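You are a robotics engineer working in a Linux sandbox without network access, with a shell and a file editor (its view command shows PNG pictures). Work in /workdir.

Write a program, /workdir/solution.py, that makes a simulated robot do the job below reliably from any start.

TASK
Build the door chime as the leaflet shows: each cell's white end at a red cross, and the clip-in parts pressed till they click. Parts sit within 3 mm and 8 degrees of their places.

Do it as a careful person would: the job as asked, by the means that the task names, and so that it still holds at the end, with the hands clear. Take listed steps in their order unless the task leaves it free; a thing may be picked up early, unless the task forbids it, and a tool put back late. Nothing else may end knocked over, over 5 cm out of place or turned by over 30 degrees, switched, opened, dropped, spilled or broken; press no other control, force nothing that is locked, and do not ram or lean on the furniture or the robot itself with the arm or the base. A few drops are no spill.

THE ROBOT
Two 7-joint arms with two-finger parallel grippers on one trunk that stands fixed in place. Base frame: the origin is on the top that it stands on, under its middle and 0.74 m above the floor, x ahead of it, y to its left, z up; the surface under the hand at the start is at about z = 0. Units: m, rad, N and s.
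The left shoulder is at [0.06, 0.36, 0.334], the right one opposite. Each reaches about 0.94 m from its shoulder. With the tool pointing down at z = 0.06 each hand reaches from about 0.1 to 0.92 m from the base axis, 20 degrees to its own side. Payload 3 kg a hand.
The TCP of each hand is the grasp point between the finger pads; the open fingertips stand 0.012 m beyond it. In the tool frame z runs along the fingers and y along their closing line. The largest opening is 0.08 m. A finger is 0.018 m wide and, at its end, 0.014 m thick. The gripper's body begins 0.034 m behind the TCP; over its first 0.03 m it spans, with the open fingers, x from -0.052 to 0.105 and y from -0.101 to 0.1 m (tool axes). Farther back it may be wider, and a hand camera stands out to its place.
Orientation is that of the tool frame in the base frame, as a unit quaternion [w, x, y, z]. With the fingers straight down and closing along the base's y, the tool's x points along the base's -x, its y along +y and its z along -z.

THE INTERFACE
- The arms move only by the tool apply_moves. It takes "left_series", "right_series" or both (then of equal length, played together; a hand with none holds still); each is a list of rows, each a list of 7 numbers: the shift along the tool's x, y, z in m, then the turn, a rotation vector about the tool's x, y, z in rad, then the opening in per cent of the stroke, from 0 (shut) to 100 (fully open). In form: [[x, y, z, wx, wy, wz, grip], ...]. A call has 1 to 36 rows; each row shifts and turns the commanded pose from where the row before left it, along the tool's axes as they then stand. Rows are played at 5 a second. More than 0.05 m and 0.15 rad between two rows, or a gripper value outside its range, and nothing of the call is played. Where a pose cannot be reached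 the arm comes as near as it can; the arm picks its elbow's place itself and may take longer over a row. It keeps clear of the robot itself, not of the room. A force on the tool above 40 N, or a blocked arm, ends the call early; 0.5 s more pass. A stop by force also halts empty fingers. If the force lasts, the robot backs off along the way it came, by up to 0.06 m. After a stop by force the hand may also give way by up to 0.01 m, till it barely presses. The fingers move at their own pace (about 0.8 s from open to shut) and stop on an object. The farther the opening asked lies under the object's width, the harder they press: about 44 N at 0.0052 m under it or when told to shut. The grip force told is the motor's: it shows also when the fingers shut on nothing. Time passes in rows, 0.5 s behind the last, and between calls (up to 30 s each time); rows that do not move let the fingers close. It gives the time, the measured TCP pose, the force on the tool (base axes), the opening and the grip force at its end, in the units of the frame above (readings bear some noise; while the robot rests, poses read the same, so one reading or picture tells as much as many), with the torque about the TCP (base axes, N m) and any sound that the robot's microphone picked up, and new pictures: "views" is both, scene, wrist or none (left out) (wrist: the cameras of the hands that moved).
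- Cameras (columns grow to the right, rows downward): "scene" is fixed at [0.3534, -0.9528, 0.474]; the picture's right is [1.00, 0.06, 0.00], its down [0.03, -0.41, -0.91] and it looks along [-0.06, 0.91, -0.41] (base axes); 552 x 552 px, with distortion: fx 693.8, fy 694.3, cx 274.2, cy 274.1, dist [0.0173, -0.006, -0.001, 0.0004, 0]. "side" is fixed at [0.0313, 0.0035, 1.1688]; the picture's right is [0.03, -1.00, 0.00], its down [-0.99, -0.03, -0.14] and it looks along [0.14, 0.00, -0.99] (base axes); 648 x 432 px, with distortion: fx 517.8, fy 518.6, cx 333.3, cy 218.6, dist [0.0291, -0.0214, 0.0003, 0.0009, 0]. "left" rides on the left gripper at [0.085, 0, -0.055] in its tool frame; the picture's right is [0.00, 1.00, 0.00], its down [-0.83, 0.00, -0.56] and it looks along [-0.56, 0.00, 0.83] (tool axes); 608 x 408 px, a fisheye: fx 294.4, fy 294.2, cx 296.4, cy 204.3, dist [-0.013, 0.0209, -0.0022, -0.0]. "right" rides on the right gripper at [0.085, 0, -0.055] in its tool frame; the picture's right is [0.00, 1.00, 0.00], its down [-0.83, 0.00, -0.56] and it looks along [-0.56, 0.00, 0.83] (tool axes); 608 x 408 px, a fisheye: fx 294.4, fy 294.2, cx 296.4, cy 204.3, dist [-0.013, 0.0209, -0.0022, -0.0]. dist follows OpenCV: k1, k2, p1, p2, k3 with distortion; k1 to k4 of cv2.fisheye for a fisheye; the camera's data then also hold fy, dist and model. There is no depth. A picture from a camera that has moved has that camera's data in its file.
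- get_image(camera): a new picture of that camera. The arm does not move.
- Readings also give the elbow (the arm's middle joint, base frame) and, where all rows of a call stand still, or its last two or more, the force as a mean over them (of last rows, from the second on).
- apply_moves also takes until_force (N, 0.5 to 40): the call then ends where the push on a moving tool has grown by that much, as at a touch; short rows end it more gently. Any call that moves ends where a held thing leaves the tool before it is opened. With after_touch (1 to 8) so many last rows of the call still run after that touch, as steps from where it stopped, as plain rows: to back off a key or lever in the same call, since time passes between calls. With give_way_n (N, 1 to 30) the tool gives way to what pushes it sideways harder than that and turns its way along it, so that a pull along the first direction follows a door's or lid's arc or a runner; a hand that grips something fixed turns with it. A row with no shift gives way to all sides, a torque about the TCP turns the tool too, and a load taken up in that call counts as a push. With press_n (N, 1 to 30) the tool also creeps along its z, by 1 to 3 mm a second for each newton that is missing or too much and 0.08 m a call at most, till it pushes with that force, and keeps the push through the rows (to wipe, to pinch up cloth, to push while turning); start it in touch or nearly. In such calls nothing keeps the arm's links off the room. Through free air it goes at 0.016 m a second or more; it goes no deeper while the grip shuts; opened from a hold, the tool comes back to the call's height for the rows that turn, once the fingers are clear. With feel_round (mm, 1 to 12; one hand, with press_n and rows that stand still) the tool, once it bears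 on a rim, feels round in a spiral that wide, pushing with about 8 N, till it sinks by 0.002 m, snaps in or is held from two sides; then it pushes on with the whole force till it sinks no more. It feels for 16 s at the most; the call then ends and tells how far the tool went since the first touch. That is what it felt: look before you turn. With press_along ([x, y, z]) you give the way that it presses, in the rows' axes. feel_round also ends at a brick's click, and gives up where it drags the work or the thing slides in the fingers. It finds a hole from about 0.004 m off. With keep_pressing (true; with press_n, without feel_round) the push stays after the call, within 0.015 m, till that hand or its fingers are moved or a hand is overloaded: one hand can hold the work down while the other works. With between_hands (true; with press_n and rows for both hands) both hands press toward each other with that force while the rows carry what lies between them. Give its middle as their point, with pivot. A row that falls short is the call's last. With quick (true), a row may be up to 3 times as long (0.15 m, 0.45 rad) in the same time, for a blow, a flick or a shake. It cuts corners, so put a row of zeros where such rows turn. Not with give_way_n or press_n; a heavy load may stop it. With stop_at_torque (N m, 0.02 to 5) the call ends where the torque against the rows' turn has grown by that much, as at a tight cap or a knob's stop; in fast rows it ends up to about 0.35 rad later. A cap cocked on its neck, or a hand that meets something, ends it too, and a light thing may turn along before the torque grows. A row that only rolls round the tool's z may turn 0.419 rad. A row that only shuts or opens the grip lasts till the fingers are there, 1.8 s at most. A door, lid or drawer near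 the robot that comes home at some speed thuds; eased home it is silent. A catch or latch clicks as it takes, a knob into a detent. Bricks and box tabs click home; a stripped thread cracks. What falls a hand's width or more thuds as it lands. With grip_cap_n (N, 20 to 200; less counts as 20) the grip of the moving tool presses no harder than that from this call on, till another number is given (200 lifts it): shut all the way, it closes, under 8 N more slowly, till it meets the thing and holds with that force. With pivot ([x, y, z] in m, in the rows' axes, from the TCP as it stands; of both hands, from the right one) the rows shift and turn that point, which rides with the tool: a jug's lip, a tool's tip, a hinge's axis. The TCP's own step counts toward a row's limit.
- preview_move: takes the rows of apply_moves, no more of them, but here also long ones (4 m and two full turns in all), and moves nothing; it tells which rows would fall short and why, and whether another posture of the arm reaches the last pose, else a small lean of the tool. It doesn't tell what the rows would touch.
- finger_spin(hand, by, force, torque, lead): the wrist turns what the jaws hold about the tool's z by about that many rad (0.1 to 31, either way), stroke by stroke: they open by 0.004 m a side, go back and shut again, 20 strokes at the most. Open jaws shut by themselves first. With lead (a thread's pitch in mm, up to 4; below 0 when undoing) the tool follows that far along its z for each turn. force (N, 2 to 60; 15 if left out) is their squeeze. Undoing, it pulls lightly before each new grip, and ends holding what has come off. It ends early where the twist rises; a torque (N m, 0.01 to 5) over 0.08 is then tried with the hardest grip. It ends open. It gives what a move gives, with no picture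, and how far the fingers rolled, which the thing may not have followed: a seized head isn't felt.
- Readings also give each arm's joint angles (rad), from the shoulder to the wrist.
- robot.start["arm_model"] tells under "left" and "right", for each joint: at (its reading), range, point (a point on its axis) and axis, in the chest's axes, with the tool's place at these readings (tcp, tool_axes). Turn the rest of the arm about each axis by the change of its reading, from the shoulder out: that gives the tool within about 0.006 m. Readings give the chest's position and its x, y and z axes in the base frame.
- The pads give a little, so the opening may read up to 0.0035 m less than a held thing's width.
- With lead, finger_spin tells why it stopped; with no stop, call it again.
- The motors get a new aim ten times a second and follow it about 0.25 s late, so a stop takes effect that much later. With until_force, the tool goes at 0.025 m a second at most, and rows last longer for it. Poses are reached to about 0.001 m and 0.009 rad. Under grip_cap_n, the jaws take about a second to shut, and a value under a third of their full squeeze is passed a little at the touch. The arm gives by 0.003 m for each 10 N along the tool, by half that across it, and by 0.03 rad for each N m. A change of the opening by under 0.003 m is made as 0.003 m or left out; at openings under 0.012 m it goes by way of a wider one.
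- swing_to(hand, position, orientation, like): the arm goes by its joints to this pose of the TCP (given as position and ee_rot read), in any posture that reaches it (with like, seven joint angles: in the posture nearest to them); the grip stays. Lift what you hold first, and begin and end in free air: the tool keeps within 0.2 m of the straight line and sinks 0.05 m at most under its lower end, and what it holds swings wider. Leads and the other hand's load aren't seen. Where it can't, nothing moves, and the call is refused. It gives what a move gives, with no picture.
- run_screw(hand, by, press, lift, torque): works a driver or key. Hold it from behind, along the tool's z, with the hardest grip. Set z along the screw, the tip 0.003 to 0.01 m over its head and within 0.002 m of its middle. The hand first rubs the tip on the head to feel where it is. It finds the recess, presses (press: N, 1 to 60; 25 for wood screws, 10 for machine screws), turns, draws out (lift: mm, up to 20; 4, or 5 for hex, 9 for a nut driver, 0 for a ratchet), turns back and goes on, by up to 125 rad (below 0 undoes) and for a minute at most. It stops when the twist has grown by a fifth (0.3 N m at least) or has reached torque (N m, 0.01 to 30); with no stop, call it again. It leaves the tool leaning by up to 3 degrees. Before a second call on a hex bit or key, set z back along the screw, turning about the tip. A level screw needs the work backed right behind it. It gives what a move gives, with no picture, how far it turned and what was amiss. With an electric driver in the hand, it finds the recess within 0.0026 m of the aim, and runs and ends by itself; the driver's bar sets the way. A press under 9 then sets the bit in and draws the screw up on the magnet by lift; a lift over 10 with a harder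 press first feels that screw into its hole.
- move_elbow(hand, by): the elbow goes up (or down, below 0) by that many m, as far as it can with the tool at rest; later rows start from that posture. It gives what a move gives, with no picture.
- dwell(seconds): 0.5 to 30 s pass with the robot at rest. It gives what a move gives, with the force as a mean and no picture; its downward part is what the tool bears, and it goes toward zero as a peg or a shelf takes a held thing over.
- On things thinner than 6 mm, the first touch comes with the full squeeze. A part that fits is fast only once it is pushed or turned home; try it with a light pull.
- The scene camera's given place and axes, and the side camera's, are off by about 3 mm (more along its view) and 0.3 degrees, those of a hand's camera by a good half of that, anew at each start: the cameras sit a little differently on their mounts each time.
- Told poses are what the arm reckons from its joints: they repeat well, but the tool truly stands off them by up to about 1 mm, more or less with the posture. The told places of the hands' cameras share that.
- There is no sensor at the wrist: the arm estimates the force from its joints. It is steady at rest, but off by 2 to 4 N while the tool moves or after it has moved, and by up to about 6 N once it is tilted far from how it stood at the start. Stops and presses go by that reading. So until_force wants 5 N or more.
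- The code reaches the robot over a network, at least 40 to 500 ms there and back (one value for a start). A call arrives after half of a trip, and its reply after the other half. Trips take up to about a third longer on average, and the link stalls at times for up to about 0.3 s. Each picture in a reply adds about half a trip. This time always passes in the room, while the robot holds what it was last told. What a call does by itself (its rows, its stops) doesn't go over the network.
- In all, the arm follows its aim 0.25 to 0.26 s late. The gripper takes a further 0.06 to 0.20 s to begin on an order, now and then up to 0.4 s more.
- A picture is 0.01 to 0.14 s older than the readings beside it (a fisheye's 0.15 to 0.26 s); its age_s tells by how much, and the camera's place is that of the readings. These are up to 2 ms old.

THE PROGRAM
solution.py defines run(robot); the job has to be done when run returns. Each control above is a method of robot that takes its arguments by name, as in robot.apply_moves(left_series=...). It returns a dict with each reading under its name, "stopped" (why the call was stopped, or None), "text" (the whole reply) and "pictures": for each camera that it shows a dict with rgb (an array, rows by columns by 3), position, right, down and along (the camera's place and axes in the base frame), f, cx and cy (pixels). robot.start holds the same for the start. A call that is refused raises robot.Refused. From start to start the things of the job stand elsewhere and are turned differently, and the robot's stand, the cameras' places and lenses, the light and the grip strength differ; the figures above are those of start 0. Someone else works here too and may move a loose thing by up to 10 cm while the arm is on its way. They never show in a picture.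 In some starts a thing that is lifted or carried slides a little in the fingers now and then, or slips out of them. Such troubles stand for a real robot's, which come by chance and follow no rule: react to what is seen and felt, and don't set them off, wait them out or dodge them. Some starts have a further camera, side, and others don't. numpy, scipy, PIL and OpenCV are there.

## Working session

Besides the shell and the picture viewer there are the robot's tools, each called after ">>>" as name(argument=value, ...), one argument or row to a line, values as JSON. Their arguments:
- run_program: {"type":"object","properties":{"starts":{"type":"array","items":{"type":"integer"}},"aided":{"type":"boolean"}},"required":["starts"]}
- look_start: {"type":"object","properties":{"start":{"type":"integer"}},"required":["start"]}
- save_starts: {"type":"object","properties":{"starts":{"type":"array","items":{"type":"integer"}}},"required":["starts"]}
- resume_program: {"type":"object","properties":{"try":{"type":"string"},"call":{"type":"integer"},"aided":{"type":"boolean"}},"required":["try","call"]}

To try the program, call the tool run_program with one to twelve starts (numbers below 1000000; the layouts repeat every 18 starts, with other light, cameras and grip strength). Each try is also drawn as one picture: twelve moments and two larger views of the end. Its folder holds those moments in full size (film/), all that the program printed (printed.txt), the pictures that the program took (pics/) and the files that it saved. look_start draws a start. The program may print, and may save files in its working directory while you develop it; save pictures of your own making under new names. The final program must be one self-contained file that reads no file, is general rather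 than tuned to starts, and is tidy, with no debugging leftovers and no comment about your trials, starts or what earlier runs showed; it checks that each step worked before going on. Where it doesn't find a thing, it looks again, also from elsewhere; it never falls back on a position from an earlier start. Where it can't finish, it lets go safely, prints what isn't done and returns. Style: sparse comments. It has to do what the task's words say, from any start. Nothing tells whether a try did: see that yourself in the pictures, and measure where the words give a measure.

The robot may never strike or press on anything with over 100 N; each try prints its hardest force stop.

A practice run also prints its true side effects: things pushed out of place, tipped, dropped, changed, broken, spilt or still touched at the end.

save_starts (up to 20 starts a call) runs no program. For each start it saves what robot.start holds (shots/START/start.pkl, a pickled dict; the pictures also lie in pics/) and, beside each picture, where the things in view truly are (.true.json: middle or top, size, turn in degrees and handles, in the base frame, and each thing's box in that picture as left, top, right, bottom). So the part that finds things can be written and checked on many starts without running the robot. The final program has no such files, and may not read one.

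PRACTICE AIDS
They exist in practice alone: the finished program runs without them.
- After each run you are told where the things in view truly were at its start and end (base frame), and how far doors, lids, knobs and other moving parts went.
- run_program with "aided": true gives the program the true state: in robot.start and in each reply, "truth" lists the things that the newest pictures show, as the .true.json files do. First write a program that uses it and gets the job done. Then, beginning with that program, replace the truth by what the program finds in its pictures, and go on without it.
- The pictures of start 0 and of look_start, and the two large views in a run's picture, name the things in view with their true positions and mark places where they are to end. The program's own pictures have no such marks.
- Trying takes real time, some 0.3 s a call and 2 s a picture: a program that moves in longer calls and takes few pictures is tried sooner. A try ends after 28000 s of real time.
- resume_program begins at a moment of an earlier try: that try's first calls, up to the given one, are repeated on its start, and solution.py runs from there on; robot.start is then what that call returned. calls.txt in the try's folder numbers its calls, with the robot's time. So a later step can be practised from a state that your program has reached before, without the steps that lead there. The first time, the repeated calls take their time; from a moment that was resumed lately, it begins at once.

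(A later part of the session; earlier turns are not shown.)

>>> run_program(
  starts=[138,139,140,141,142,143,144,145,146,147,148,149],
)

```text
start 138: the program ran to its end; ended at 1205 s after 420 calls; force stops 2, the hardest at 42 N; side effects: none; picture: runs/030_start138/film.png
truly, at the start (base frame, m): long tone bar middle [0.45, 0.205, 0.019], turned -90.0 degrees; short tone bar middle [0.5, 0.205, 0.019], turned -90.0 degrees; chime cell middle [0.472, -0.297, 0.017], turned 180.0 degrees; chime cell middle [0.472, -0.383, 0.017], turned 180.0 degrees; bar mount middle [0.335, 0.25, 0.008], turned 165.0 degrees; bar mount middle [0.251, 0.289, 0.008], turned -4.0 degrees; bar mount middle [0.546, 0.114, 0.008], turned -3.0 degrees; bar mount middle [0.4, 0.121, 0.008], turned -141.0 degrees; long resonator middle [0.514, 0.049, 0.01], turned -175.0 degrees; short resonator middle [0.271, 0.197, 0.01], turned -93.0 degrees; striker coil middle [0.59, -0.341, 0.012], turned -84.0 degrees; striker coil middle [0.389, -0.397, 0.012], turned 156.0 degrees; terminal block middle [0.517, -0.208, 0.007], turned -168.0 degrees; cell strap middle [0.549, -0.431, 0.006], turned 88.0 degrees; door chime leaflet middle [0.687, -0.077, 0.133], turned -94.0 degrees; tape measure middle [0.72, -0.66, 0.033], turned -75.0 degrees
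truly, at the end (base frame, m): long tone bar middle [0.294, -0.08, 0.031], turned 90.0 degrees; short tone bar middle [0.394, -0.079, 0.031], turned 90.0 degrees; chime cell middle [0.365, -0.163, 0.02], turned 179.0 degrees; chime cell middle [0.322, -0.162, 0.02], turned 0.0 degrees; bar mount middle [0.394, -0.126, 0.019], turned -90.0 degrees; bar mount middle [0.394, -0.032, 0.019], turned -90.0 degrees; bar mount middle [0.294, -0.024, 0.019], turned 90.0 degrees; bar mount middle [0.294, -0.134, 0.019], turned -91.0 degrees; long resonator middle [0.268, -0.079, 0.024], turned -90.0 degrees; short resonator middle [0.421, -0.079, 0.024], turned -90.0 degrees; striker coil middle [0.344, -0.052, 0.024], turned -90.0 degrees; striker coil middle [0.344, 0.0, 0.024], turned -90.0 degrees; terminal block middle [0.344, -0.098, 0.018], turned -90.0 degrees; cell strap middle [0.344, -0.162, 0.04], turned -90.0 degrees
The door chime is built.

start 139: the program ran to its end; ended at 1192 s after 407 calls; force stops 0; side effects: none; picture: runs/030_start139/film.png
truly, at the start (base frame, m): long tone bar middle [0.45, 0.205, 0.019], turned -90.0 degrees; short tone bar middle [0.5, 0.205, 0.019], turned -90.0 degrees; chime cell middle [0.472, -0.297, 0.017], turned 180.0 degrees; chime cell middle [0.472, -0.383, 0.017], turned 180.0 degrees; bar mount middle [0.33, 0.239, 0.008], turned -97.0 degrees; bar mount middle [0.555, 0.266, 0.008], turned -16.0 degrees; bar mount middle [0.401, 0.317, 0.008], turned 155.0 degrees; bar mount middle [0.587, 0.152, 0.008], turned 143.0 degrees; long resonator middle [0.334, 0.109, 0.01], turned 26.0 degrees; short resonator middle [0.243, 0.269, 0.01], turned -60.0 degrees; striker coil middle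 [0.426, -0.567, 0.012], turned -154.0 degrees; striker coil middle [0.505, -0.109, 0.012], turned -138.0 degrees; terminal block middle [0.376, -0.412, 0.007], turned 175.0 degrees; cell strap middle [0.551, -0.395, 0.006], turned 113.0 degrees; door chime leaflet middle [0.664, -0.105, 0.133], turned -91.0 degrees; chime back plate middle [0.345, -0.08, 0.022], turned -90.0 degrees
truly, at the end (base frame, m): long tone bar middle [0.292, -0.081, 0.031], turned 90.0 degrees; short tone bar middle [0.392, -0.08, 0.031], turned 90.0 degrees; chime cell middle [0.363, -0.164, 0.02], turned 180.0 degrees; chime cell middle [0.32, -0.164, 0.02], turned 0.0 degrees; bar mount middle [0.392, -0.128, 0.019], turned -90.0 degrees; bar mount middle [0.292, -0.135, 0.019], turned -90.0 degrees; bar mount middle [0.293, -0.025, 0.019], turned 90.0 degrees; bar mount middle [0.393, -0.034, 0.019], turned -90.0 degrees; long resonator middle [0.266, -0.08, 0.024], turned -90.0 degrees; short resonator middle [0.419, -0.081, 0.024], turned -90.0 degrees; striker coil middle [0.343, -0.002, 0.024], turned -90.0 degrees; striker coil middle [0.342, -0.054, 0.024], turned -90.0 degrees; terminal block middle [0.342, -0.1, 0.018], turned -90.0 degrees; cell strap middle [0.342, -0.164, 0.04], turned -90.0 degrees
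the fingers did not get the strap; trying again
the left arm stopped: stopped in row 6 (left hand): the held thing left the tool; the commanded pose is now the measured one; trying again
The door chime is built.

start 140: the program ran to its end; ended at 1106 s after 396 calls; force stops 1, the hardest at 42 N; side effects: none; picture: runs/030_start140/film.png
truly, at the start (base frame, m): long tone bar middle [0.45, 0.305, 0.019], turned -90.0 degrees; short tone bar middle [0.5, 0.305, 0.019], turned -90.0 degrees; chime cell middle [0.472, -0.197, 0.017], turned 180.0 degrees; chime cell middle [0.472, -0.283, 0.017], turned 180.0 degrees; bar mount middle [0.511, 0.099, 0.008], turned 35.0 degrees; bar mount middle [0.234, 0.18, 0.008], turned 8.0 degrees; bar mount middle [0.248, 0.317, 0.008], turned -178.0 degrees; bar mount middle [0.3, 0.326, 0.008], turned -134.0 degrees; long resonator middle [0.633, 0.331, 0.01], turned -48.0 degrees; short resonator middle [0.34, 0.246, 0.01], turned 71.0 degrees; striker coil middle [0.384, -0.31, 0.012], turned 108.0 degrees; striker coil middle [0.565, -0.321, 0.012], turned 26.0 degrees; terminal block middle [0.153, -0.091, 0.007], turned -148.0 degrees; cell strap middle [0.553, -0.007, 0.006], turned 167.0 degrees; door chime leaflet middle [0.698, 0.05, 0.133], turned -93.0 degrees; chime back plate middle [0.345, 0.02, 0.022], turned -90.0 degrees
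truly, at the end (base frame, m): long tone bar middle [0.294, 0.016, 0.031], turned 89.0 degrees; short tone bar middle [0.394, 0.016, 0.031], turned 89.0 degrees; chime cell middle [0.321, -0.066, 0.02], turned -1.0 degrees; chime cell middle [0.365, -0.066, 0.02], turned 179.0 degrees; bar mount middle [0.295, 0.072, 0.019], turned 89.0 degrees; bar mount middle [0.294, -0.038, 0.019], turned -91.0 degrees; bar mount middle [0.394, 0.063, 0.019], turned -91.0 degrees; bar mount middle [0.394, -0.031, 0.019], turned -91.0 degrees; long resonator middle [0.268, 0.017, 0.024], turned -91.0 degrees; short resonator middle [0.421, 0.016, 0.024], turned -91.0 degrees; striker coil middle [0.344, 0.044, 0.024], turned -91.0 degrees; striker coil middle [0.345, 0.096, 0.024], turned -91.0 degrees; terminal block middle [0.344, -0.002, 0.018], turned -91.0 degrees; cell strap middle [0.343, -0.066, 0.04], turned -90.0 degrees
the bar mount is not where it was; trying again
The door chime is built.

start 141: the program ran to its end; ended at 1204 s after 434 calls; force stops 1, the hardest at 41 N; side effects: none; picture: runs/030_start141/film.png
truly, at the start (base frame, m): long tone bar middle [0.45, 0.305, 0.019], turned -90.0 degrees; short tone bar middle [0.5, 0.305, 0.019], turned -90.0 degrees; chime cell middle [0.472, -0.197, 0.017], turned 180.0 degrees; chime cell middle [0.472, -0.283, 0.017], turned 180.0 degrees; bar mount middle [0.532, 0.201, 0.008], turned -19.0 degrees; bar mount middle [0.362, 0.238, 0.008], turned 90.0 degrees; bar mount middle [0.664, 0.246, 0.008], turned 154.0 degrees; bar mount middle [0.398, 0.194, 0.008], turned 146.0 degrees; long resonator middle [0.271, 0.317, 0.01], turned 64.0 degrees; short resonator middle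 [0.366, 0.337, 0.01], turned 115.0 degrees; striker coil middle [0.62, -0.296, 0.012], turned 141.0 degrees; striker coil middle [0.518, -0.08, 0.012], turned 143.0 degrees; terminal block middle [0.396, -0.276, 0.007], turned -92.0 degrees; cell strap middle [0.382, -0.402, 0.006], turned -73.0 degrees; door chime leaflet middle [0.686, -0.023, 0.133], turned -92.0 degrees; chime back plate middle [0.345, 0.02, 0.022], turned -90.0 degrees
truly, at the end (base frame, m): long tone bar middle [0.295, 0.019, 0.031], turned 89.0 degrees; short tone bar middle [0.395, 0.018, 0.031], turned 89.0 degrees; chime cell middle [0.323, -0.064, 0.02], turned -1.0 degrees; chime cell middle [0.365, -0.065, 0.02], turned 179.0 degrees; bar mount middle [0.296, 0.075, 0.019], turned 90.0 degrees; bar mount middle [0.394, -0.029, 0.019], turned -90.0 degrees; bar mount middle [0.395, 0.065, 0.019], turned -91.0 degrees; bar mount middle [0.294, -0.036, 0.019], turned -91.0 degrees; long resonator middle [0.268, 0.02, 0.024], turned -91.0 degrees; short resonator middle [0.421, 0.018, 0.024], turned -91.0 degrees; striker coil middle [0.345, 0.046, 0.024], turned -91.0 degrees; striker coil middle [0.346, 0.098, 0.024], turned -91.0 degrees; terminal block middle [0.345, 0.0, 0.018], turned -91.0 degrees; cell strap middle [0.344, -0.064, 0.04], turned 89.0 degrees
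the bar mount is not where it was; trying again
The door chime is built.

start 142: the program ran to its end; ended at 1331 s after 555 calls; force stops 0; side effects: none; picture: runs/030_start142/film.png
truly, at the start (base frame, m): long tone bar middle [0.4, 0.255, 0.019], turned -90.0 degrees; short tone bar middle [0.45, 0.255, 0.019], turned -90.0 degrees; chime cell middle [0.422, -0.247, 0.017], turned 180.0 degrees; chime cell middle [0.422, -0.333, 0.017], turned 180.0 degrees; bar mount middle [0.162, 0.202, 0.008], turned 41.0 degrees; bar mount middle [0.447, 0.07, 0.008], turned -76.0 degrees; bar mount middle [0.355, 0.358, 0.008], turned -14.0 degrees; bar mount middle [0.145, 0.251, 0.008], turned 71.0 degrees; long resonator middle [0.279, 0.289, 0.01], turned 115.0 degrees; short resonator middle [0.185, 0.144, 0.01], turned 10.0 degrees; striker coil middle [0.099, -0.159, 0.012], turned -38.0 degrees; striker coil middle [0.315, -0.408, 0.012], turned -157.0 degrees; terminal block middle [0.442, -0.153, 0.007], turned -114.0 degrees; cell strap middle [0.27, -0.254, 0.006], turned -61.0 degrees; door chime leaflet middle [0.643, -0.062, 0.133], turned -90.0 degrees; chime back plate middle [0.295, -0.03, 0.022], turned -90.0 degrees
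truly, at the end (base frame, m): long tone bar middle [0.245, -0.028, 0.031], turned 90.0 degrees; short tone bar middle [0.345, -0.028, 0.031], turned 90.0 degrees; chime cell middle [0.315, -0.112, 0.02], turned 179.0 degrees; chime cell middle [0.275, -0.111, 0.02], turned 0.0 degrees; bar mount middle [0.345, 0.019, 0.019], turned -90.0 degrees; bar mount middle [0.245, -0.084, 0.019], turned -90.0 degrees; bar mount middle [0.245, 0.027, 0.019], turned 89.0 degrees; bar mount middle [0.345, -0.075, 0.019], turned -90.0 degrees; long resonator middle [0.219, -0.028, 0.024], turned -90.0 degrees; short resonator middle [0.372, -0.028, 0.024], turned -90.0 degrees; striker coil middle [0.295, -0.001, 0.024], turned -90.0 degrees; striker coil middle [0.295, 0.051, 0.024], turned -90.0 degrees; terminal block middle [0.295, -0.047, 0.018], turned -90.0 degrees; cell strap middle [0.295, -0.111, 0.04], turned 90.0 degrees
the right arm stopped: stopped in row 6 (right hand): the held thing left the tool; the commanded pose is now the measured one; trying again
the coil did not come along; trying again
the coil did not come along; trying again
the left arm stopped: stopped in row 11 (left hand): the held thing left the tool; the commanded pose is now the measured one; trying again
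the right arm stopped: stopped in row 5 (right hand): the held thing left the tool; the commanded pose is now the measured one; trying again
the right arm stopped: stopped in row 20 (right hand): the held thing left the tool; the commanded pose is now the measured one; trying again
The door chime is built.

start 143: the program ran to its end; ended at 1137 s after 423 calls; force stops 1, the hardest at 40 N; side effects: none; picture: runs/030_start143/film.png
truly, at the start (base frame, m): long tone bar middle [0.45, 0.255, 0.019], turned -90.0 degrees; short tone bar middle [0.5, 0.255, 0.019], turned -90.0 degrees; chime cell middle [0.472, -0.247, 0.017], turned 180.0 degrees; chime cell middle [0.472, -0.333, 0.017], turned 180.0 degrees; bar mount middle [0.543, 0.303, 0.008], turned -70.0 degrees; bar mount middle [0.165, 0.006, 0.008], turned -46.0 degrees; bar mount middle [0.217, 0.203, 0.008], turned -25.0 degrees; bar mount middle [0.55, 0.124, 0.008], turned 58.0 degrees; long resonator middle [0.53, -0.003, 0.01], turned 31.0 degrees; short resonator middle [0.339, 0.165, 0.01], turned 18.0 degrees; striker coil middle [0.582, -0.379, 0.012], turned 37.0 degrees; striker coil middle [0.607, -0.263, 0.012], turned 73.0 degrees; terminal block middle [0.5, -0.151, 0.007], turned -70.0 degrees; cell strap middle [0.207, -0.296, 0.006], turned 26.0 degrees; door chime leaflet middle [0.701, -0.008, 0.133], turned -91.0 degrees; chime back plate middle [0.345, -0.03, 0.022], turned -90.0 degrees
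truly, at the end (base frame, m): long tone bar middle [0.295, -0.033, 0.031], turned 89.0 degrees; short tone bar middle [0.395, -0.033, 0.031], turned 89.0 degrees; chime cell middle [0.367, -0.116, 0.02], turned 179.0 degrees; chime cell middle [0.324, -0.115, 0.02], turned 1.0 degrees; bar mount middle [0.295, -0.087, 0.019], turned -91.0 degrees; bar mount middle [0.395, -0.08, 0.019], turned 89.0 degrees; bar mount middle [0.296, 0.023, 0.019], turned -91.0 degrees; bar mount middle [0.396, 0.014, 0.019], turned -90.0 degrees; long resonator middle [0.269, -0.032, 0.024], turned -91.0 degrees; short resonator middle [0.422, -0.033, 0.024], turned -91.0 degrees; striker coil middle [0.346, 0.046, 0.024], turned -91.0 degrees; striker coil middle [0.346, -0.006, 0.024], turned -91.0 degrees; terminal block middle [0.345, -0.052, 0.018], turned -90.0 degrees; cell strap middle [0.345, -0.116, 0.04], turned -91.0 degrees
the coil is not where it was; trying again
the bar mount has slid in the fingers; trying again
The door chime is built.

start 144: the program ran to its end; ended at 3158 s after 948 calls; force stops 0; side effects: none; picture: runs/030_start144/film.png
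truly, at the start (base frame, m): long tone bar middle [0.35, 0.305, 0.019], turned -90.0 degrees; short tone bar middle [0.4, 0.305, 0.019], turned -90.0 degrees; chime cell middle [0.372, -0.197, 0.017], turned 180.0 degrees; chime cell middle [0.372, -0.283, 0.017], turned 180.0 degrees; bar mount middle [0.381, 0.185, 0.008], turned 45.0 degrees; bar mount middle [0.293, 0.22, 0.008], turned -30.0 degrees; bar mount middle [0.207, 0.31, 0.008], turned -2.0 degrees; bar mount middle [0.232, 0.41, 0.008], turned 13.0 degrees; long resonator middle [0.43, 0.043, 0.01], turned -103.0 degrees; short resonator middle [0.113, 0.238, 0.01], turned -137.0 degrees; striker coil middle [0.44, -0.204, 0.012], turned 7.0 degrees; striker coil middle [0.249, -0.404, 0.012], turned 33.0 degrees; terminal block middle [0.148, -0.245, 0.007], turned -36.0 degrees; cell strap middle [0.235, -0.233, 0.006], turned 124.0 degrees; door chime leaflet middle [0.591, 0.02, 0.133], turned -92.0 degrees
truly, at the end (base frame, m): long tone bar middle [0.35, 0.305, 0.019], turned -90.0 degrees; short tone bar middle [0.4, 0.305, 0.019], turned -90.0 degrees; chime cell middle [0.264, -0.062, 0.02], turned 180.0 degrees; chime cell middle [0.222, -0.061, 0.02], turned 0.0 degrees; bar mount middle [0.381, 0.185, 0.008], turned 45.0 degrees; bar mount middle [0.293, 0.22, 0.008], turned -30.0 degrees; bar mount middle [0.207, 0.31, 0.008], turned -2.0 degrees; bar mount middle [0.232, 0.41, 0.008], turned 13.0 degrees; long resonator middle [0.633, -0.164, 0.013], turned 169.0 degrees; short resonator middle [0.113, 0.238, 0.01], turned -137.0 degrees; striker coil middle [0.244, 0.1, 0.024], turned -90.0 degrees; striker coil middle [0.243, 0.048, 0.024], turned 90.0 degrees; terminal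 block middle [0.243, 0.002, 0.018], turned -90.0 degrees; cell strap middle [0.243, -0.062, 0.04], turned -90.0 degrees
the coil has slid in the fingers; trying again
the right arm stopped: stopped in row 6 (right hand): the held thing left the tool; the commanded pose is now the measured one; trying again
the terminal block is not where it was; trying again
the right arm stopped: stopped (right hand): the held thing left the tool; the commanded pose is now the measured one; trying again
no long resonator is to be seen; trying again
the short resonator is not where it was; trying again
the long resonator is not where it was; trying again
the long resonator is not where it was; trying again
no long resonator is to be seen; trying again
the short resonator is not where it was; trying again
the long resonator is not where it was; trying again
the long resonator is not where it was; trying again
the long resonator is not where it was; trying again
the long resonator is not where it was; trying again
the long resonator is not where it was; trying again
the long resonator is not where it was; trying again
the long resonator is not where it was; trying again
the long resonator is not where it was; trying again
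Stopped, as the long resonator is not where it was. Not fitted: long resonator, short resonator, bar mount, bar mount, bar mount, bar mount, long tone bar, short tone bar.

start 145: the program ran to its end; ended at 1242 s after 482 calls; force stops 2, the hardest at 54 N; side effects: none; picture: runs/030_start145/film.png
truly, at the start (base frame, m): long tone bar middle [0.45, 0.505, 0.019], turned -90.0 degrees; short tone bar middle [0.5, 0.505, 0.019], turned -90.0 degrees; chime cell middle [0.472, 0.003, 0.017], turned 180.0 degrees; chime cell middle [0.472, -0.083, 0.017], turned 180.0 degrees; bar mount middle [0.617, 0.47, 0.008], turned 116.0 degrees; bar mount middle [0.418, 0.39, 0.008], turned 108.0 degrees; bar mount middle [0.526, 0.345, 0.008], turned 12.0 degrees; bar mount middle [0.268, 0.639, 0.008], turned -66.0 degrees; long resonator middle [0.272, 0.53, 0.01], turned -141.0 degrees; short resonator middle [0.388, 0.467, 0.01], turned -111.0 degrees; striker coil middle [0.407, -0.128, 0.012], turned -13.0 degrees; striker coil middle [0.351, 0.005, 0.012], turned -35.0 degrees; terminal block middle [0.21, -0.228, 0.007], turned -37.0 degrees; cell strap middle [0.555, -0.081, 0.006], turned -86.0 degrees; door chime leaflet middle [0.679, 0.173, 0.133], turned -89.0 degrees; chime back plate middle [0.345, 0.22, 0.022], turned -90.0 degrees
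truly, at the end (base frame, m): long tone bar middle [0.294, 0.217, 0.031], turned 90.0 degrees; short tone bar middle [0.394, 0.215, 0.031], turned 90.0 degrees; chime cell middle [0.364, 0.133, 0.02], turned 179.0 degrees; chime cell middle [0.322, 0.133, 0.02], turned 0.0 degrees; bar mount middle [0.395, 0.263, 0.019], turned 90.0 degrees; bar mount middle [0.295, 0.271, 0.019], turned 89.0 degrees; bar mount middle [0.294, 0.161, 0.019], turned -90.0 degrees; bar mount middle [0.394, 0.169, 0.019], turned -91.0 degrees; long resonator middle [0.268, 0.216, 0.024], turned -90.0 degrees; short resonator middle [0.421, 0.215, 0.024], turned -90.0 degrees; striker coil middle [0.345, 0.295, 0.024], turned 90.0 degrees; striker coil middle [0.344, 0.243, 0.024], turned -90.0 degrees; terminal block middle [0.344, 0.197, 0.018], turned -90.0 degrees; cell strap middle [0.344, 0.133, 0.04], turned 89.0 degrees
the coil is not home; trying again
the left arm stopped: stopped in row 1 (left hand): the force on the tool passed its limit at 40 N (the readings are from after the stop); the commanded pose is now the measured one; trying again
the right arm stopped: stopped in row 23 (right hand): the held thing left the tool; the commanded pose is now the measured one; trying again
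The door chime is built.

start 146: the program ran to its end; ended at 1073 s after 428 calls; force stops 0; side effects: none; picture: runs/030_start146/film.png
truly, at the start (base frame, m): long tone bar middle [0.4, 0.155, 0.019], turned -90.0 degrees; short tone bar middle [0.45, 0.155, 0.019], turned -90.0 degrees; chime cell middle [0.422, -0.347, 0.017], turned 180.0 degrees; chime cell middle [0.422, -0.433, 0.017], turned 180.0 degrees; bar mount middle [0.119, -0.118, 0.008], turned 34.0 degrees; bar mount middle [0.451, -0.093, 0.008], turned 30.0 degrees; bar mount middle [0.338, 0.134, 0.008], turned 177.0 degrees; bar mount middle [0.295, 0.129, 0.008], turned -52.0 degrees; long resonator middle [0.177, 0.066, 0.01], turned -23.0 degrees; short resonator middle [0.146, 0.243, 0.01], turned -169.0 degrees; striker coil middle [0.471, -0.222, 0.012], turned 41.0 degrees; striker coil middle [0.319, -0.421, 0.012], turned -114.0 degrees; terminal block middle [0.333, -0.503, 0.007], turned -16.0 degrees; cell strap middle [0.467, -0.487, 0.006], turned -89.0 degrees; door chime leaflet middle [0.646, -0.132, 0.133], turned -87.0 degrees; chime back plate middle [0.295, -0.13, 0.022], turned -90.0 degrees
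truly, at the end (base frame, m): long tone bar middle [0.245, -0.131, 0.031], turned 91.0 degrees; short tone bar middle [0.345, -0.13, 0.031], turned 91.0 degrees; chime cell middle [0.275, -0.213, 0.02], turned 1.0 degrees; chime cell middle [0.316, -0.212, 0.02], turned 1.0 degrees; bar mount middle [0.344, -0.082, 0.019], turned -89.0 degrees; bar mount middle [0.246, -0.186, 0.019], turned -89.0 degrees; bar mount middle [0.346, -0.176, 0.019], turned -89.0 degrees; bar mount middle [0.244, -0.075, 0.019], turned -90.0 degrees; long resonator middle [0.218, -0.131, 0.024], turned -89.0 degrees; short resonator middle [0.371, -0.129, 0.024], turned -89.0 degrees; striker coil middle [0.294, -0.051, 0.024], turned -89.0 degrees; striker coil middle [0.295, -0.103, 0.024], turned -89.0 degrees; terminal block middle [0.295, -0.149, 0.018], turned -89.0 degrees; cell strap middle [0.296, -0.213, 0.04], turned 91.0 degrees
The door chime is built.

start 147: the program ran to its end; ended at 1166 s after 540 calls; force stops 2, the hardest at 42 N; side effects: none; picture: runs/030_start147/film.png
truly, at the start (base frame, m): long tone bar middle [0.45, 0.305, 0.019], turned -90.0 degrees; short tone bar middle [0.5, 0.305, 0.019], turned -90.0 degrees; chime cell middle [0.472, -0.197, 0.017], turned 180.0 degrees; chime cell middle [0.472, -0.283, 0.017], turned 180.0 degrees; bar mount middle [0.127, 0.261, 0.008], turned -29.0 degrees; bar mount middle [0.491, 0.091, 0.008], turned -169.0 degrees; bar mount middle [0.253, 0.226, 0.008], turned 150.0 degrees; bar mount middle [0.491, 0.181, 0.008], turned 109.0 degrees; long resonator middle [0.516, 0.013, 0.01], turned 173.0 degrees; short resonator middle [0.387, 0.312, 0.01], turned 122.0 degrees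; striker coil middle [0.379, -0.423, 0.012], turned -95.0 degrees; striker coil middle [0.295, -0.282, 0.012], turned 150.0 degrees; terminal block middle [0.376, -0.36, 0.007], turned -102.0 degrees; cell strap middle [0.309, -0.184, 0.006], turned -89.0 degrees; door chime leaflet middle [0.696, 0.052, 0.133], turned -90.0 degrees; chime back plate middle [0.345, 0.02, 0.022], turned -90.0 degrees
truly, at the end (base frame, m): long tone bar middle [0.294, 0.019, 0.031], turned 90.0 degrees; short tone bar middle [0.394, 0.02, 0.031], turned 90.0 degrees; chime cell middle [0.366, -0.063, 0.02], turned -180.0 degrees; chime cell middle [0.323, -0.062, 0.02], turned 0.0 degrees; bar mount middle [0.394, 0.067, 0.019], turned -90.0 degrees; bar mount middle [0.294, 0.075, 0.019], turned 90.0 degrees; bar mount middle [0.394, -0.027, 0.019], turned -90.0 degrees; bar mount middle [0.294, -0.035, 0.019], turned -90.0 degrees; long resonator middle [0.268, 0.02, 0.024], turned -90.0 degrees; short resonator middle [0.421, 0.02, 0.024], turned -90.0 degrees; striker coil middle [0.344, 0.099, 0.024], turned -90.0 degrees; striker coil middle [0.344, 0.047, 0.024], turned -90.0 degrees; terminal block middle [0.344, 0.001, 0.018], turned -90.0 degrees; cell strap middle [0.344, -0.063, 0.04], turned 90.0 degrees
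no way to bring the bar mount to its place; trying again
The door chime is built.

start 148: the program ran to its end; ended at 1131 s after 378 calls; force stops 0; side effects: none; picture: runs/030_start148/film.png
truly, at the start (base frame, m): long tone bar middle [0.45, 0.305, 0.019], turned -90.0 degrees; short tone bar middle [0.5, 0.305, 0.019], turned -90.0 degrees; chime cell middle [0.472, -0.197, 0.017], turned 180.0 degrees; chime cell middle [0.472, -0.283, 0.017], turned 180.0 degrees; bar mount middle [0.221, 0.345, 0.008], turned -92.0 degrees; bar mount middle [0.57, 0.258, 0.008], turned -90.0 degrees; bar mount middle [0.51, 0.084, 0.008], turned 43.0 degrees; bar mount middle [0.278, 0.19, 0.008], turned -163.0 degrees; long resonator middle [0.358, 0.392, 0.01], turned 165.0 degrees; short resonator middle [0.601, 0.323, 0.01], turned 104.0 degrees; striker coil middle [0.333, -0.215, 0.012], turned -62.0 degrees; striker coil middle [0.215, -0.37, 0.012], turned 2.0 degrees; terminal block middle [0.355, -0.413, 0.007], turned 111.0 degrees; cell strap middle [0.529, -0.159, 0.006], turned -168.0 degrees; door chime leaflet middle [0.68, -0.039, 0.133], turned -88.0 degrees; tape measure middle [0.72, -0.56, 0.033], turned -75.0 degrees
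truly, at the end (base frame, m): long tone bar middle [0.45, 0.305, 0.019], turned -90.0 degrees; short tone bar middle [0.5, 0.305, 0.019], turned -90.0 degrees; chime cell middle [0.322, -0.061, 0.02], turned -1.0 degrees; chime cell middle [0.361, -0.063, 0.02], turned -1.0 degrees; bar mount middle [0.52, 0.299, 0.008], turned -161.0 degrees; bar mount middle [0.392, -0.027, 0.019], turned -91.0 degrees; bar mount middle [0.292, -0.034, 0.019], turned -91.0 degrees; bar mount middle [0.294, 0.077, 0.019], turned 89.0 degrees; long resonator middle [0.266, 0.022, 0.024], turned -91.0 degrees; short resonator middle [0.419, 0.02, 0.024], turned -91.0 degrees; striker coil middle [0.344, 0.1, 0.024], turned 89.0 degrees; striker coil middle [0.343, 0.048, 0.024], turned -91.0 degrees; terminal block middle [0.343, 0.002, 0.018], turned 89.0 degrees; cell strap middle [0.342, -0.062, 0.04], turned 89.0 degrees
the coil did not come along; trying again
the terminal block has slid in the fingers; trying again
the left arm stopped: stopped in row 18 (left hand): the held thing left the tool; the commanded pose is now the measured one; trying again
no way to bring the bar mount to its place; trying again
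no way to bring the bar mount to its place; trying again
no way to bring the bar mount to its place; trying again
no way to bring the bar mount to its place; trying again
no way to bring the bar mount to its place; trying again
no way to bring the bar mount to its place; trying again
no way to bring the bar mount to its place; trying again
no way to bring the bar mount to its place; trying again
no way to bring the bar mount to its place; trying again
no way to bring the bar mount to its place; trying again
no way to bring the bar mount to its place; trying again
no way to bring the bar mount to its place; trying again
no way to bring the bar mount to its place; trying again
no way to bring the bar mount to its place; trying again
Stopped, as no way to bring the bar mount to its place. Not fitted: bar mount, long tone bar, short tone bar.

start 149: the program ran to its end; ended at 1288 s after 477 calls; force stops 4, the hardest at 51 N; side effects: none; picture: runs/030_start149/film.png
truly, at the start (base frame, m): long tone bar middle [0.45, 0.505, 0.019], turned -90.0 degrees; short tone bar middle [0.5, 0.505, 0.019], turned -90.0 degrees; chime cell middle [0.472, 0.003, 0.017], turned 180.0 degrees; chime cell middle [0.472, -0.083, 0.017], turned 180.0 degrees; bar mount middle [0.507, 0.209, 0.008], turned -58.0 degrees; bar mount middle [0.399, 0.571, 0.008], turned -9.0 degrees; bar mount middle [0.499, 0.296, 0.008], turned 168.0 degrees; bar mount middle [0.56, 0.542, 0.008], turned 41.0 degrees; long resonator middle [0.154, 0.536, 0.01], turned -91.0 degrees; short resonator middle [0.285, 0.444, 0.01], turned -143.0 degrees; striker coil middle [0.146, 0.124, 0.012], turned 138.0 degrees; striker coil middle [0.498, -0.219, 0.012], turned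 -170.0 degrees; terminal block middle [0.53, -0.099, 0.007], turned -112.0 degrees; cell strap middle [0.395, -0.173, 0.006], turned 49.0 degrees; door chime leaflet middle [0.684, 0.138, 0.133], turned -93.0 degrees; chime back plate middle [0.345, 0.22, 0.022], turned -90.0 degrees
truly, at the end (base frame, m): long tone bar middle [0.295, 0.216, 0.031], turned 89.0 degrees; short tone bar middle [0.395, 0.215, 0.031], turned 89.0 degrees; chime cell middle [0.364, 0.132, 0.02], turned 179.0 degrees; chime cell middle [0.322, 0.134, 0.02], turned -1.0 degrees; bar mount middle [0.394, 0.168, 0.019], turned -91.0 degrees; bar mount middle [0.296, 0.272, 0.019], turned 89.0 degrees; bar mount middle [0.294, 0.162, 0.019], turned -91.0 degrees; bar mount middle [0.396, 0.262, 0.019], turned -91.0 degrees; long resonator middle [0.268, 0.217, 0.024], turned -91.0 degrees; short resonator middle [0.421, 0.214, 0.024], turned -91.0 degrees; striker coil middle [0.345, 0.243, 0.024], turned -91.0 degrees; striker coil middle [0.346, 0.295, 0.024], turned 88.0 degrees; terminal block middle [0.344, 0.197, 0.018], turned -91.0 degrees; cell strap middle [0.343, 0.133, 0.04], turned -92.0 degrees
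the coil is not home; trying again
the left arm stopped: stopped in row 1 (left hand): the force on the tool passed its limit at 40 N (the readings are from after the stop); the commanded pose is now the measured one; trying again
The door chime is built.
```

```bash
cd /workdir; ls runs | tail -13; W=170 ./lb.sh 030_start148 820 1140 | head -70
```

```text
029_start3
030_start138
030_start139
030_start140
030_start141
030_start142
030_start143
030_start144
030_start145
030_start146
030_start147
030_start148
030_start149
 827.2 put [0.6 -0.3 0.4 mm | 0.3 -0.2 -0.1 deg] [v093]r
 829.0 move bar mount left (330.6 259.7 8.0 mm) (1 0 0) -> (630.0 280.0 0.0 mm) (0 0 1) False False 
 848.1 locate [-0.1 -0.2 0.0 mm | 0.0 -0.0 -0.2 deg] 0.574 [v094]l
 851.6 at part [0.3 0.7 -0.0 mm | -0.1 -0.1 -0.1 deg] 
 853.0 width -0.0016 
 863.1 put [-0.9 -0.3 0.3 mm | -0.1 -0.1 0.2 deg] [v095]l
 865.0 move bar mount left (629.2 279.7 11.5 mm) (0 0 1) -> (294.9 76.3 7.0 mm) (0 0 1) True False 
 868.2 locate [0.0 -0.2 -0.0 mm | -0.0 -0.0 -0.3 deg] 1 [v096]l
 871.7 at part [-0.3 -0.3 -0.3 mm | 0.0 0.1 0.2 deg] 
 873.4 width -0.0012 
 873.4 hold [-0.5 0.0 0.0 mm | 0.0 -0.0 -0.0 deg] 0.958 [v097]l
 878.9 hold [-0.1 -0.1 -0.0 mm | -0.0 0.0 -0.0 deg] 0.89 [v098]l
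 878.9 plate [-1.1 -0.1 0.0 mm | -0.0 0.0 -0.1 deg] 0.704 
 885.6    stop r16 changed by as much as was asked[-0.7, 0.2, 1.8] z 29.2 w 15.6 
 885.6 push 15 [0.0 0.4 1.2 mm | 0.3 -0.1 0.3 deg] False 
 888.0    stop r8 changed by as much as was asked[-0.4, 1.5, -2.3] z 28.2 w 15.6 
 888.0 push 26 [-0.6 0.8 0.2 mm | -0.1 -0.2 0.1 deg] True 
 892.2 inspect bar mount <bar mount (0 0 1) 0.984 0.157 0.258 False> [v099]l
 892.2 move bar mount left (331.2 -239.5 11.5 mm) (0 0 1) -> (392.3 -27.4 7.0 mm) (0 0 1) True False 
 896.2 locate [-0.6 -0.2 0.0 mm | -0.0 0.0 0.1 deg] 1 [v100]l
 899.5 at part [0.4 0.3 -1.2 mm | 0.0 -0.2 -0.2 deg] 
 901.1 width -0.0012 
 901.1 hold [-0.0 0.1 0.0 mm | 0.0 -0.0 0.0 deg] 0.769 [v101]l
 907.8 hold [-0.4 -0.1 -0.0 mm | -0.0 -0.0 -0.0 deg] 0.864 [v102]l
 907.8 plate [0.3 0.9 0.0 mm | 0.0 0.0 0.0 deg] 0.758 
 912.8    stop r16 changed by as much as was asked[0.3, 1.1, 1.3] z 27.2 w 15.6 
 912.8 push 15 [-0.4 0.0 0.2 mm | -0.2 0.1 -0.5 deg] True 
 930.2 inspect bar mount <bar mount (1 0 0) 1 0.288 0.31 False> [v103]r
 930.2 move bar mount right (220.8 344.8 8.0 mm) (1 0 0) -> (330.0 248.5 8.0 mm) (1 0 0) False False 
 937.0 locate [0.3 0.9 0.0 mm | 0.0 0.0 0.1 deg] 0.839 [v104]r
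 940.5 at part [-0.2 0.3 0.4 mm | 0.2 -0.2 0.1 deg] 
 941.8 width -0.0018 
 949.0 put [-0.6 -0.2 0.1 mm | -0.0 0.1 0.3 deg] [v105]r
 951.0 move bar mount left (329.3 259.8 8.0 mm) (1 0 0) -> (630.0 280.0 0.0 mm) (0 0 1) False False 
 963.2 locate [-0.9 -0.0 0.0 mm | 0.0 -0.0 -0.1 deg] 0.564 [v106]l
 966.5 at part [0.3 0.5 -0.4 mm | -0.1 0.0 0.2 deg] 
 967.8 width -0.0016 
 973.8    stop r18 the held thing left the tool[-2.4, 0.2, 1.8] z 77.4 w 0.0 
 973.8 PRINT the left arm stopped: stopped in row 18 (left hand): the held thing left the tool 
 981.5 inspect bar mount <bar mount (1 0 0) 0.676 0.27 0.32 False> [v108]l
 981.5     . toward  cpu 7.88 True 
 981.5 PRINT no way to bring the bar mount to its place; trying again 
 997.6 inspect bar mount <bar mount (1 0 0) 0.674 0.274 0.284 False> [v109]l
 997.6 PRINT no way to bring the bar mount to its place; trying again 
1007.9 inspect bar mount <bar mount (1 0 0) 0.65 0.281 0.319 False> [v110]l
1007.9 PRINT no way to bring the bar mount to its place; trying again 
1018.2 inspect bar mount <bar mount (1 0 0) 0.648 0.287 0.294 False> [v111]l
1018.2 PRINT no way to bring the bar mount to its place; trying again 
1028.7 inspect bar mount <bar mount (1 0 0) 0.718 0.295 0.297 False> [v112]l
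1028.7 PRINT no way to bring the bar mount to its place; trying again 
1037.9 inspect bar mount <bar mount (1 0 0) 0.68 0.292 0.282 False> [v113]l
1037.9 PRINT no way to bring the bar mount to its place; trying again 
1048.4 inspect bar mount <bar mount (1 0 0) 0.567 0.283 0.222 False> [v114]l
1048.4 PRINT no way to bring the bar mount to its place; trying again 
1057.4 inspect bar mount <bar mount (1 0 0) 0.654 0.267 0.323 False> [v115]l
1057.4 PRINT no way to bring the bar mount to its place; trying again 
1068.3 inspect bar mount <bar mount (1 0 0) 0.653 0.267 0.265 False> [v116]l
1068.3 PRINT no way to bring the bar mount to its place; trying again 
1078.2 inspect bar mount <bar mount (1 0 0) 0.682 0.295 0.295 False> [v117]l
1078.2 PRINT no way to bring the bar mount to its place; trying again 
1089.0 inspect bar mount <bar mount (1 0 0) 0.687 0.294 0.281 False> [v118]l
1089.0 PRINT no way to bring the bar mount to its place; trying again 
1099.3 inspect bar mount <bar mount (1 0 0) 0.657 0.287 0.303 False> [v119]l
1099.3 PRINT no way to bring the bar mount to its place; trying again 
1107.1 inspect bar mount <bar mount (1 0 0) 0.651 0.29 0.258 False> [v120]l
1107.1 PRINT no way to bring the bar mount to its place; trying again 
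1114.8 inspect bar mount <bar mount (1 0 0) 0.653 0.281 0.29 False> [v121]l
1114.8 PRINT no way to bring the bar mount to its place; trying again 
1114.8 PRINT Stopped, as no way to bring the bar mount to its place. Not fitted: bar mount, long tone bar, short tone bar. 
```

```bash
cd /workdir; grep -n "move long res\|left the tool" runs/030_start144/log.txt | cut -c1-200; W=170 ./lb.sh 030_start144 600 3200 | grep -v "^ *[0-9.]* plate\|push\|stop r" | head -90
```

```text
81: 323.0    stop: stopped in row 6 (right hand): the held thing left the tool; the commanded pose is now the measured one | heard: thud | F [1.3, 0.4, -2.0] z 183.4 w 0.0
82: 323.0     ! swing_clear raised the right arm stopped: stopped in row 6 (right hand): the held thing left the tool; the commanded pose is now the measured one
84: 323.0     ! travel raised the right arm stopped: stopped in row 6 (right hand): the held thing left the tool; the commanded pose is now the measured one
85: 323.0 PRINT the right arm stopped: stopped in row 6 (right hand): the held thing left the tool; the commanded pose is now the measured one; trying again
211: 656.7 move long resonator left (430.5 42.5 10.1 mm) (0 1 0) -> (444.7 111.5 10.1 mm) (0 1 0) False False
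218: 677.1 move long resonator right (429.9 119.6 10.1 mm) (0 1 0) -> (444.7 128.5 42.0 mm) (1 0 0) False False
225: 710.7 move long resonator right (430.6 119.8 42.0 mm) (1 0 0) -> (490.0 -280.0 0.0 mm) (0 0 1) False False
230: 737.4    stop: stopped (right hand): the held thing left the tool; the commanded pose is now the measured one | heard: thud | F [-0.1, 1.5, 0.5] z 234.8 w 0.0
231: 737.4     ! swing_clear raised the right arm stopped: stopped (right hand): the held thing left the tool; the commanded pose is now the measured one
233: 737.4     ! travel raised the right arm stopped: stopped (right hand): the held thing left the tool; the commanded pose is now the measured one
234: 737.4 PRINT the right arm stopped: stopped (right hand): the held thing left the tool; the commanded pose is now the measured one; trying again
 602.2 wiggle [-0.3 -0.6 5.6 mm | -0.3 0.1 -0.3 deg] False 
 606.6 locate [0.8 0.7 -0.0 mm | 0.0 0.0 0.0 deg] 0.733 [v061]l
 610.7 inspect strap <strap (0 0 1) 1 0.172 0.554 False> [v062]l
 610.7 move strap left (235.6 -233.4 6.0 mm) (0 0 1) -> (430.0 -80.0 0.0 mm) (0 0 1) False False 
 614.4 locate [-0.1 -0.2 0.0 mm | -0.0 0.0 -0.1 deg] 1 [v063]l
 617.6 at part [-0.5 -0.6 0.6 mm | -0.0 0.1 0.1 deg] 
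 618.8 width -0.0008 
 629.0 put [-0.0 0.7 0.5 mm | 0.0 -0.4 -0.3 deg] [v064]l
 630.8 move strap left (430.0 -79.3 6.0 mm) (0 0 1) -> (243.7 -63.3 34.0 mm) (0 0 1) True False 
 632.1 locate [0.1 0.2 0.0 mm | -0.0 -0.0 0.2 deg] 1 [v065]l
 635.3 at part [0.4 0.0 -0.4 mm | 0.3 0.2 -0.2 deg] 
 636.8 width -0.0005 
 636.8 hold [-0.1 0.6 -0.0 mm | 0.0 -0.0 0.2 deg] 0.786 [v066]l
 640.7 hold [0.0 0.0 -0.0 mm | -0.0 -0.0 0.0 deg] 0.901 [v067]l
 656.7 inspect long resonator <long resonator (0 1 0) 0.937 0.306 0.457 False> [v068]l
 656.7 move long resonator left (430.5 42.5 10.1 mm) (0 1 0) -> (444.7 111.5 10.1 mm) (0 1 0) False False 
 664.4 locate [0.1 -0.1 0.0 mm | -0.0 0.0 0.3 deg] 0.75 [v069]l
 667.7 at part [0.2 -0.2 -1.3 mm | 0.0 0.1 0.2 deg] 
 669.3 width -0.0009 
 675.4 put [-0.3 -0.3 -0.2 mm | 0.0 -0.2 -0.3 deg] [v070]l
 677.1 move long resonator right (429.9 119.6 10.1 mm) (0 1 0) -> (444.7 128.5 42.0 mm) (1 0 0) False False 
 690.6 locate [2.7 3.6 0.0 mm | 0.0 -0.0 -1.2 deg] 0.821 [v071]r
 693.9 at part [-0.4 -1.0 -0.0 mm | -0.1 -0.1 0.2 deg] 
 695.7 width -0.0009 
 708.4 put [0.6 -0.2 -0.1 mm | 0.1 -0.3 -0.1 deg] [v072]r
 710.7 move long resonator right (430.6 119.8 42.0 mm) (1 0 0) -> (490.0 -280.0 0.0 mm) (0 0 1) False False 
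 719.7 locate [0.3 0.3 -0.0 mm | 0.0 0.0 0.1 deg] 1 [v073]r
 723.4 at part [0.7 0.1 -0.5 mm | -0.0 -0.3 -0.3 deg] 
 724.5 width -0.0001 
 737.4    stop: stopped (right hand): the held thing left the tool[-0.1, 1.5, 0.5] z 234.8 w 0.0 
 737.4     noway goals 17 [0.74, 0.18, -0.8, -2.2, 0.72, 1.7, 0.24] (507.2 -269.9 234.8 mm) 
 737.4 PRINT the right arm stopped: stopped (right hand): the held thing left the tool 
 977.4     ! search raised no long resonator is to be seen [v103]r
 977.4 PRINT no long resonator is to be seen; trying again 
 999.6     noway goals 5 [-1.43, -0.08, 0.96, -1.94, 0.43, 1.64, 0.91] (544.7 -504.1 399.9 mm) 
1028.6 inspect short resonator None [v104]l
1028.6 PRINT the short resonator is not where it was; trying again 
1048.8 inspect short resonator <short resonator (0 1 0) 0.99 0.254 0.474 False> [v105]r
1283.3     noway goals 5 [-0.88, -0.45, -0.02, -2.2, -0.0, 1.75, 0.01] (319.7 -686.3 460.4 mm) [v130]l
1283.3     noway goals 9 [0.88, -0.45, 0.01, -2.2, 0.0, 1.75, -0.0] (321.0 686.5 460.3 mm) 
1283.3     noway goals 4 [-0.88, -0.45, -0.02, -2.2, -0.0, 1.75, 0.01] (319.7 -686.3 460.4 mm) 
1283.3     ! look raised no camera can be brought there 
1283.3 PRINT the long resonator is not where it was; trying again 
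1283.3     noway goals 13 [0.88, -0.45, 0.01, -2.2, 0.0, 1.75, -0.0] (321.0 686.5 460.3 mm) 
1283.3     noway goals 6 [-0.88, -0.45, -0.02, -2.2, -0.0, 1.75, 0.01] (319.7 -686.3 460.4 mm) 
1283.3     noway goals 11 [0.88, -0.45, 0.01, -2.2, 0.0, 1.75, -0.0] (321.0 686.5 460.3 mm) 
1283.3     ! look raised no camera can be brought there 
1330.0     noway goals 5 [-0.88, -0.45, -0.02, -2.2, -0.0, 1.75, 0.01] (319.7 -686.3 460.4 mm) [v131]l
1330.0     noway goals 11 [0.86, -0.45, 0.04, -2.2, 0.02, 1.75, -0.02] (318.5 687.6 459.8 mm) 
1411.7     noway goals 14 [-2.17, 0.44, -1.9, -2.29, 0.43, 2.07, 1.39] (-255.0 7.1 296.1 mm) 
1411.7     ! look raised no camera can be brought there 
1419.9     noway goals 18 [0.86, -0.45, 0.04, -2.2, 0.02, 1.75, -0.02] (318.5 687.6 459.8 mm) 
1419.9     noway goals 5 [-0.88, -0.45, -0.02, -2.2, -0.01, 1.75, 0.0] (318.6 -688.3 460.3 mm) 
1477.5     noway goals 5 [2.47, -0.56, 0.73, -2.3, 0.38, 1.84, -1.59] (-361.3 275.6 399.9 mm) [v132]l
1560.6     ! look raised no camera can be brought there [v143]r
1560.6 PRINT the long resonator is not where it was; trying again 
1569.2     ! look raised no camera can be brought there [v144]r
1569.2     ! look raised no camera can be brought there 
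1786.8     ! search raised no long resonator is to be seen [v171]r
1786.8 PRINT no long resonator is to be seen; trying again 
1791.5 inspect short resonator None [v172]r
1799.3 inspect short resonator None [v173]r
1809.2 inspect short resonator None [v174]r
1809.2 PRINT the short resonator is not where it was; trying again 
1981.4     noway goals 9 [0.9, -0.45, 0.0, -2.2, 0.0, 1.75, -0.0] (319.3 686.9 459.8 mm) [v190]r
2008.6 inspect long resonator None [v191]r
2008.6 PRINT the long resonator is not where it was; trying again 
2039.6     noway goals 5 [-2.37, 0.68, -1.98, -2.28, 0.65, 1.9, 0.45] (-179.6 45.8 334.1 mm) 
2054.4     noway goals 12 [0.9, -0.45, 0.0, -2.2, 0.0, 1.75, -0.0] (319.3 686.9 459.8 mm) 
2054.4     noway goals 14 [-0.87, -0.45, -0.03, -2.2, -0.02, 1.75, 0.01] (318.2 -687.9 459.2 mm) 
2054.4     ! look raised no camera can be brought there 
2054.4     noway goals 9 [0.9, -0.45, 0.0, -2.2, 0.0, 1.75, -0.0] (319.3 686.9 459.8 mm) 
2142.2     noway goals 6 [-2.8, 1.36, -1.76, -2.33, 1.29, 1.58, 1.06] (-128.1 75.8 228.7 mm) [v193]r
2153.5     noway goals 8 [0.9, -0.45, 0.0, -2.2, 0.0, 1.75, -0.0] (319.3 686.9 459.8 mm) 
2153.5     noway goals 7 [-0.86, -0.45, -0.04, -2.2, -0.02, 1.75, 0.01] (318.0 -688.5 459.3 mm) 
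2153.5     ! look raised no camera can be brought there 
2265.5     ! look raised no camera can be brought there [v205]r
2265.5 PRINT the long resonator is not where it was; trying again 
2279.5     ! look raised no camera can be brought there [v206]r
2279.5     ! look raised no camera can be brought there 
2353.6     ! look raised no camera can be brought there [v218]r
2353.6 PRINT the long resonator is not where it was; trying again 
2369.0     ! look raised no camera can be brought there [v219]r
2369.0     ! look raised no camera can be brought there 
2448.8     ! look raised no camera can be brought there [v231]r
2448.8 PRINT the long resonator is not where it was; trying again 
2464.3     ! look raised no camera can be brought there [v232]r
2464.3     ! look raised no camera can be brought there 
2538.9     ! look raised no camera can be brought there [v244]r
2538.9 PRINT the long resonator is not where it was; trying again 
```

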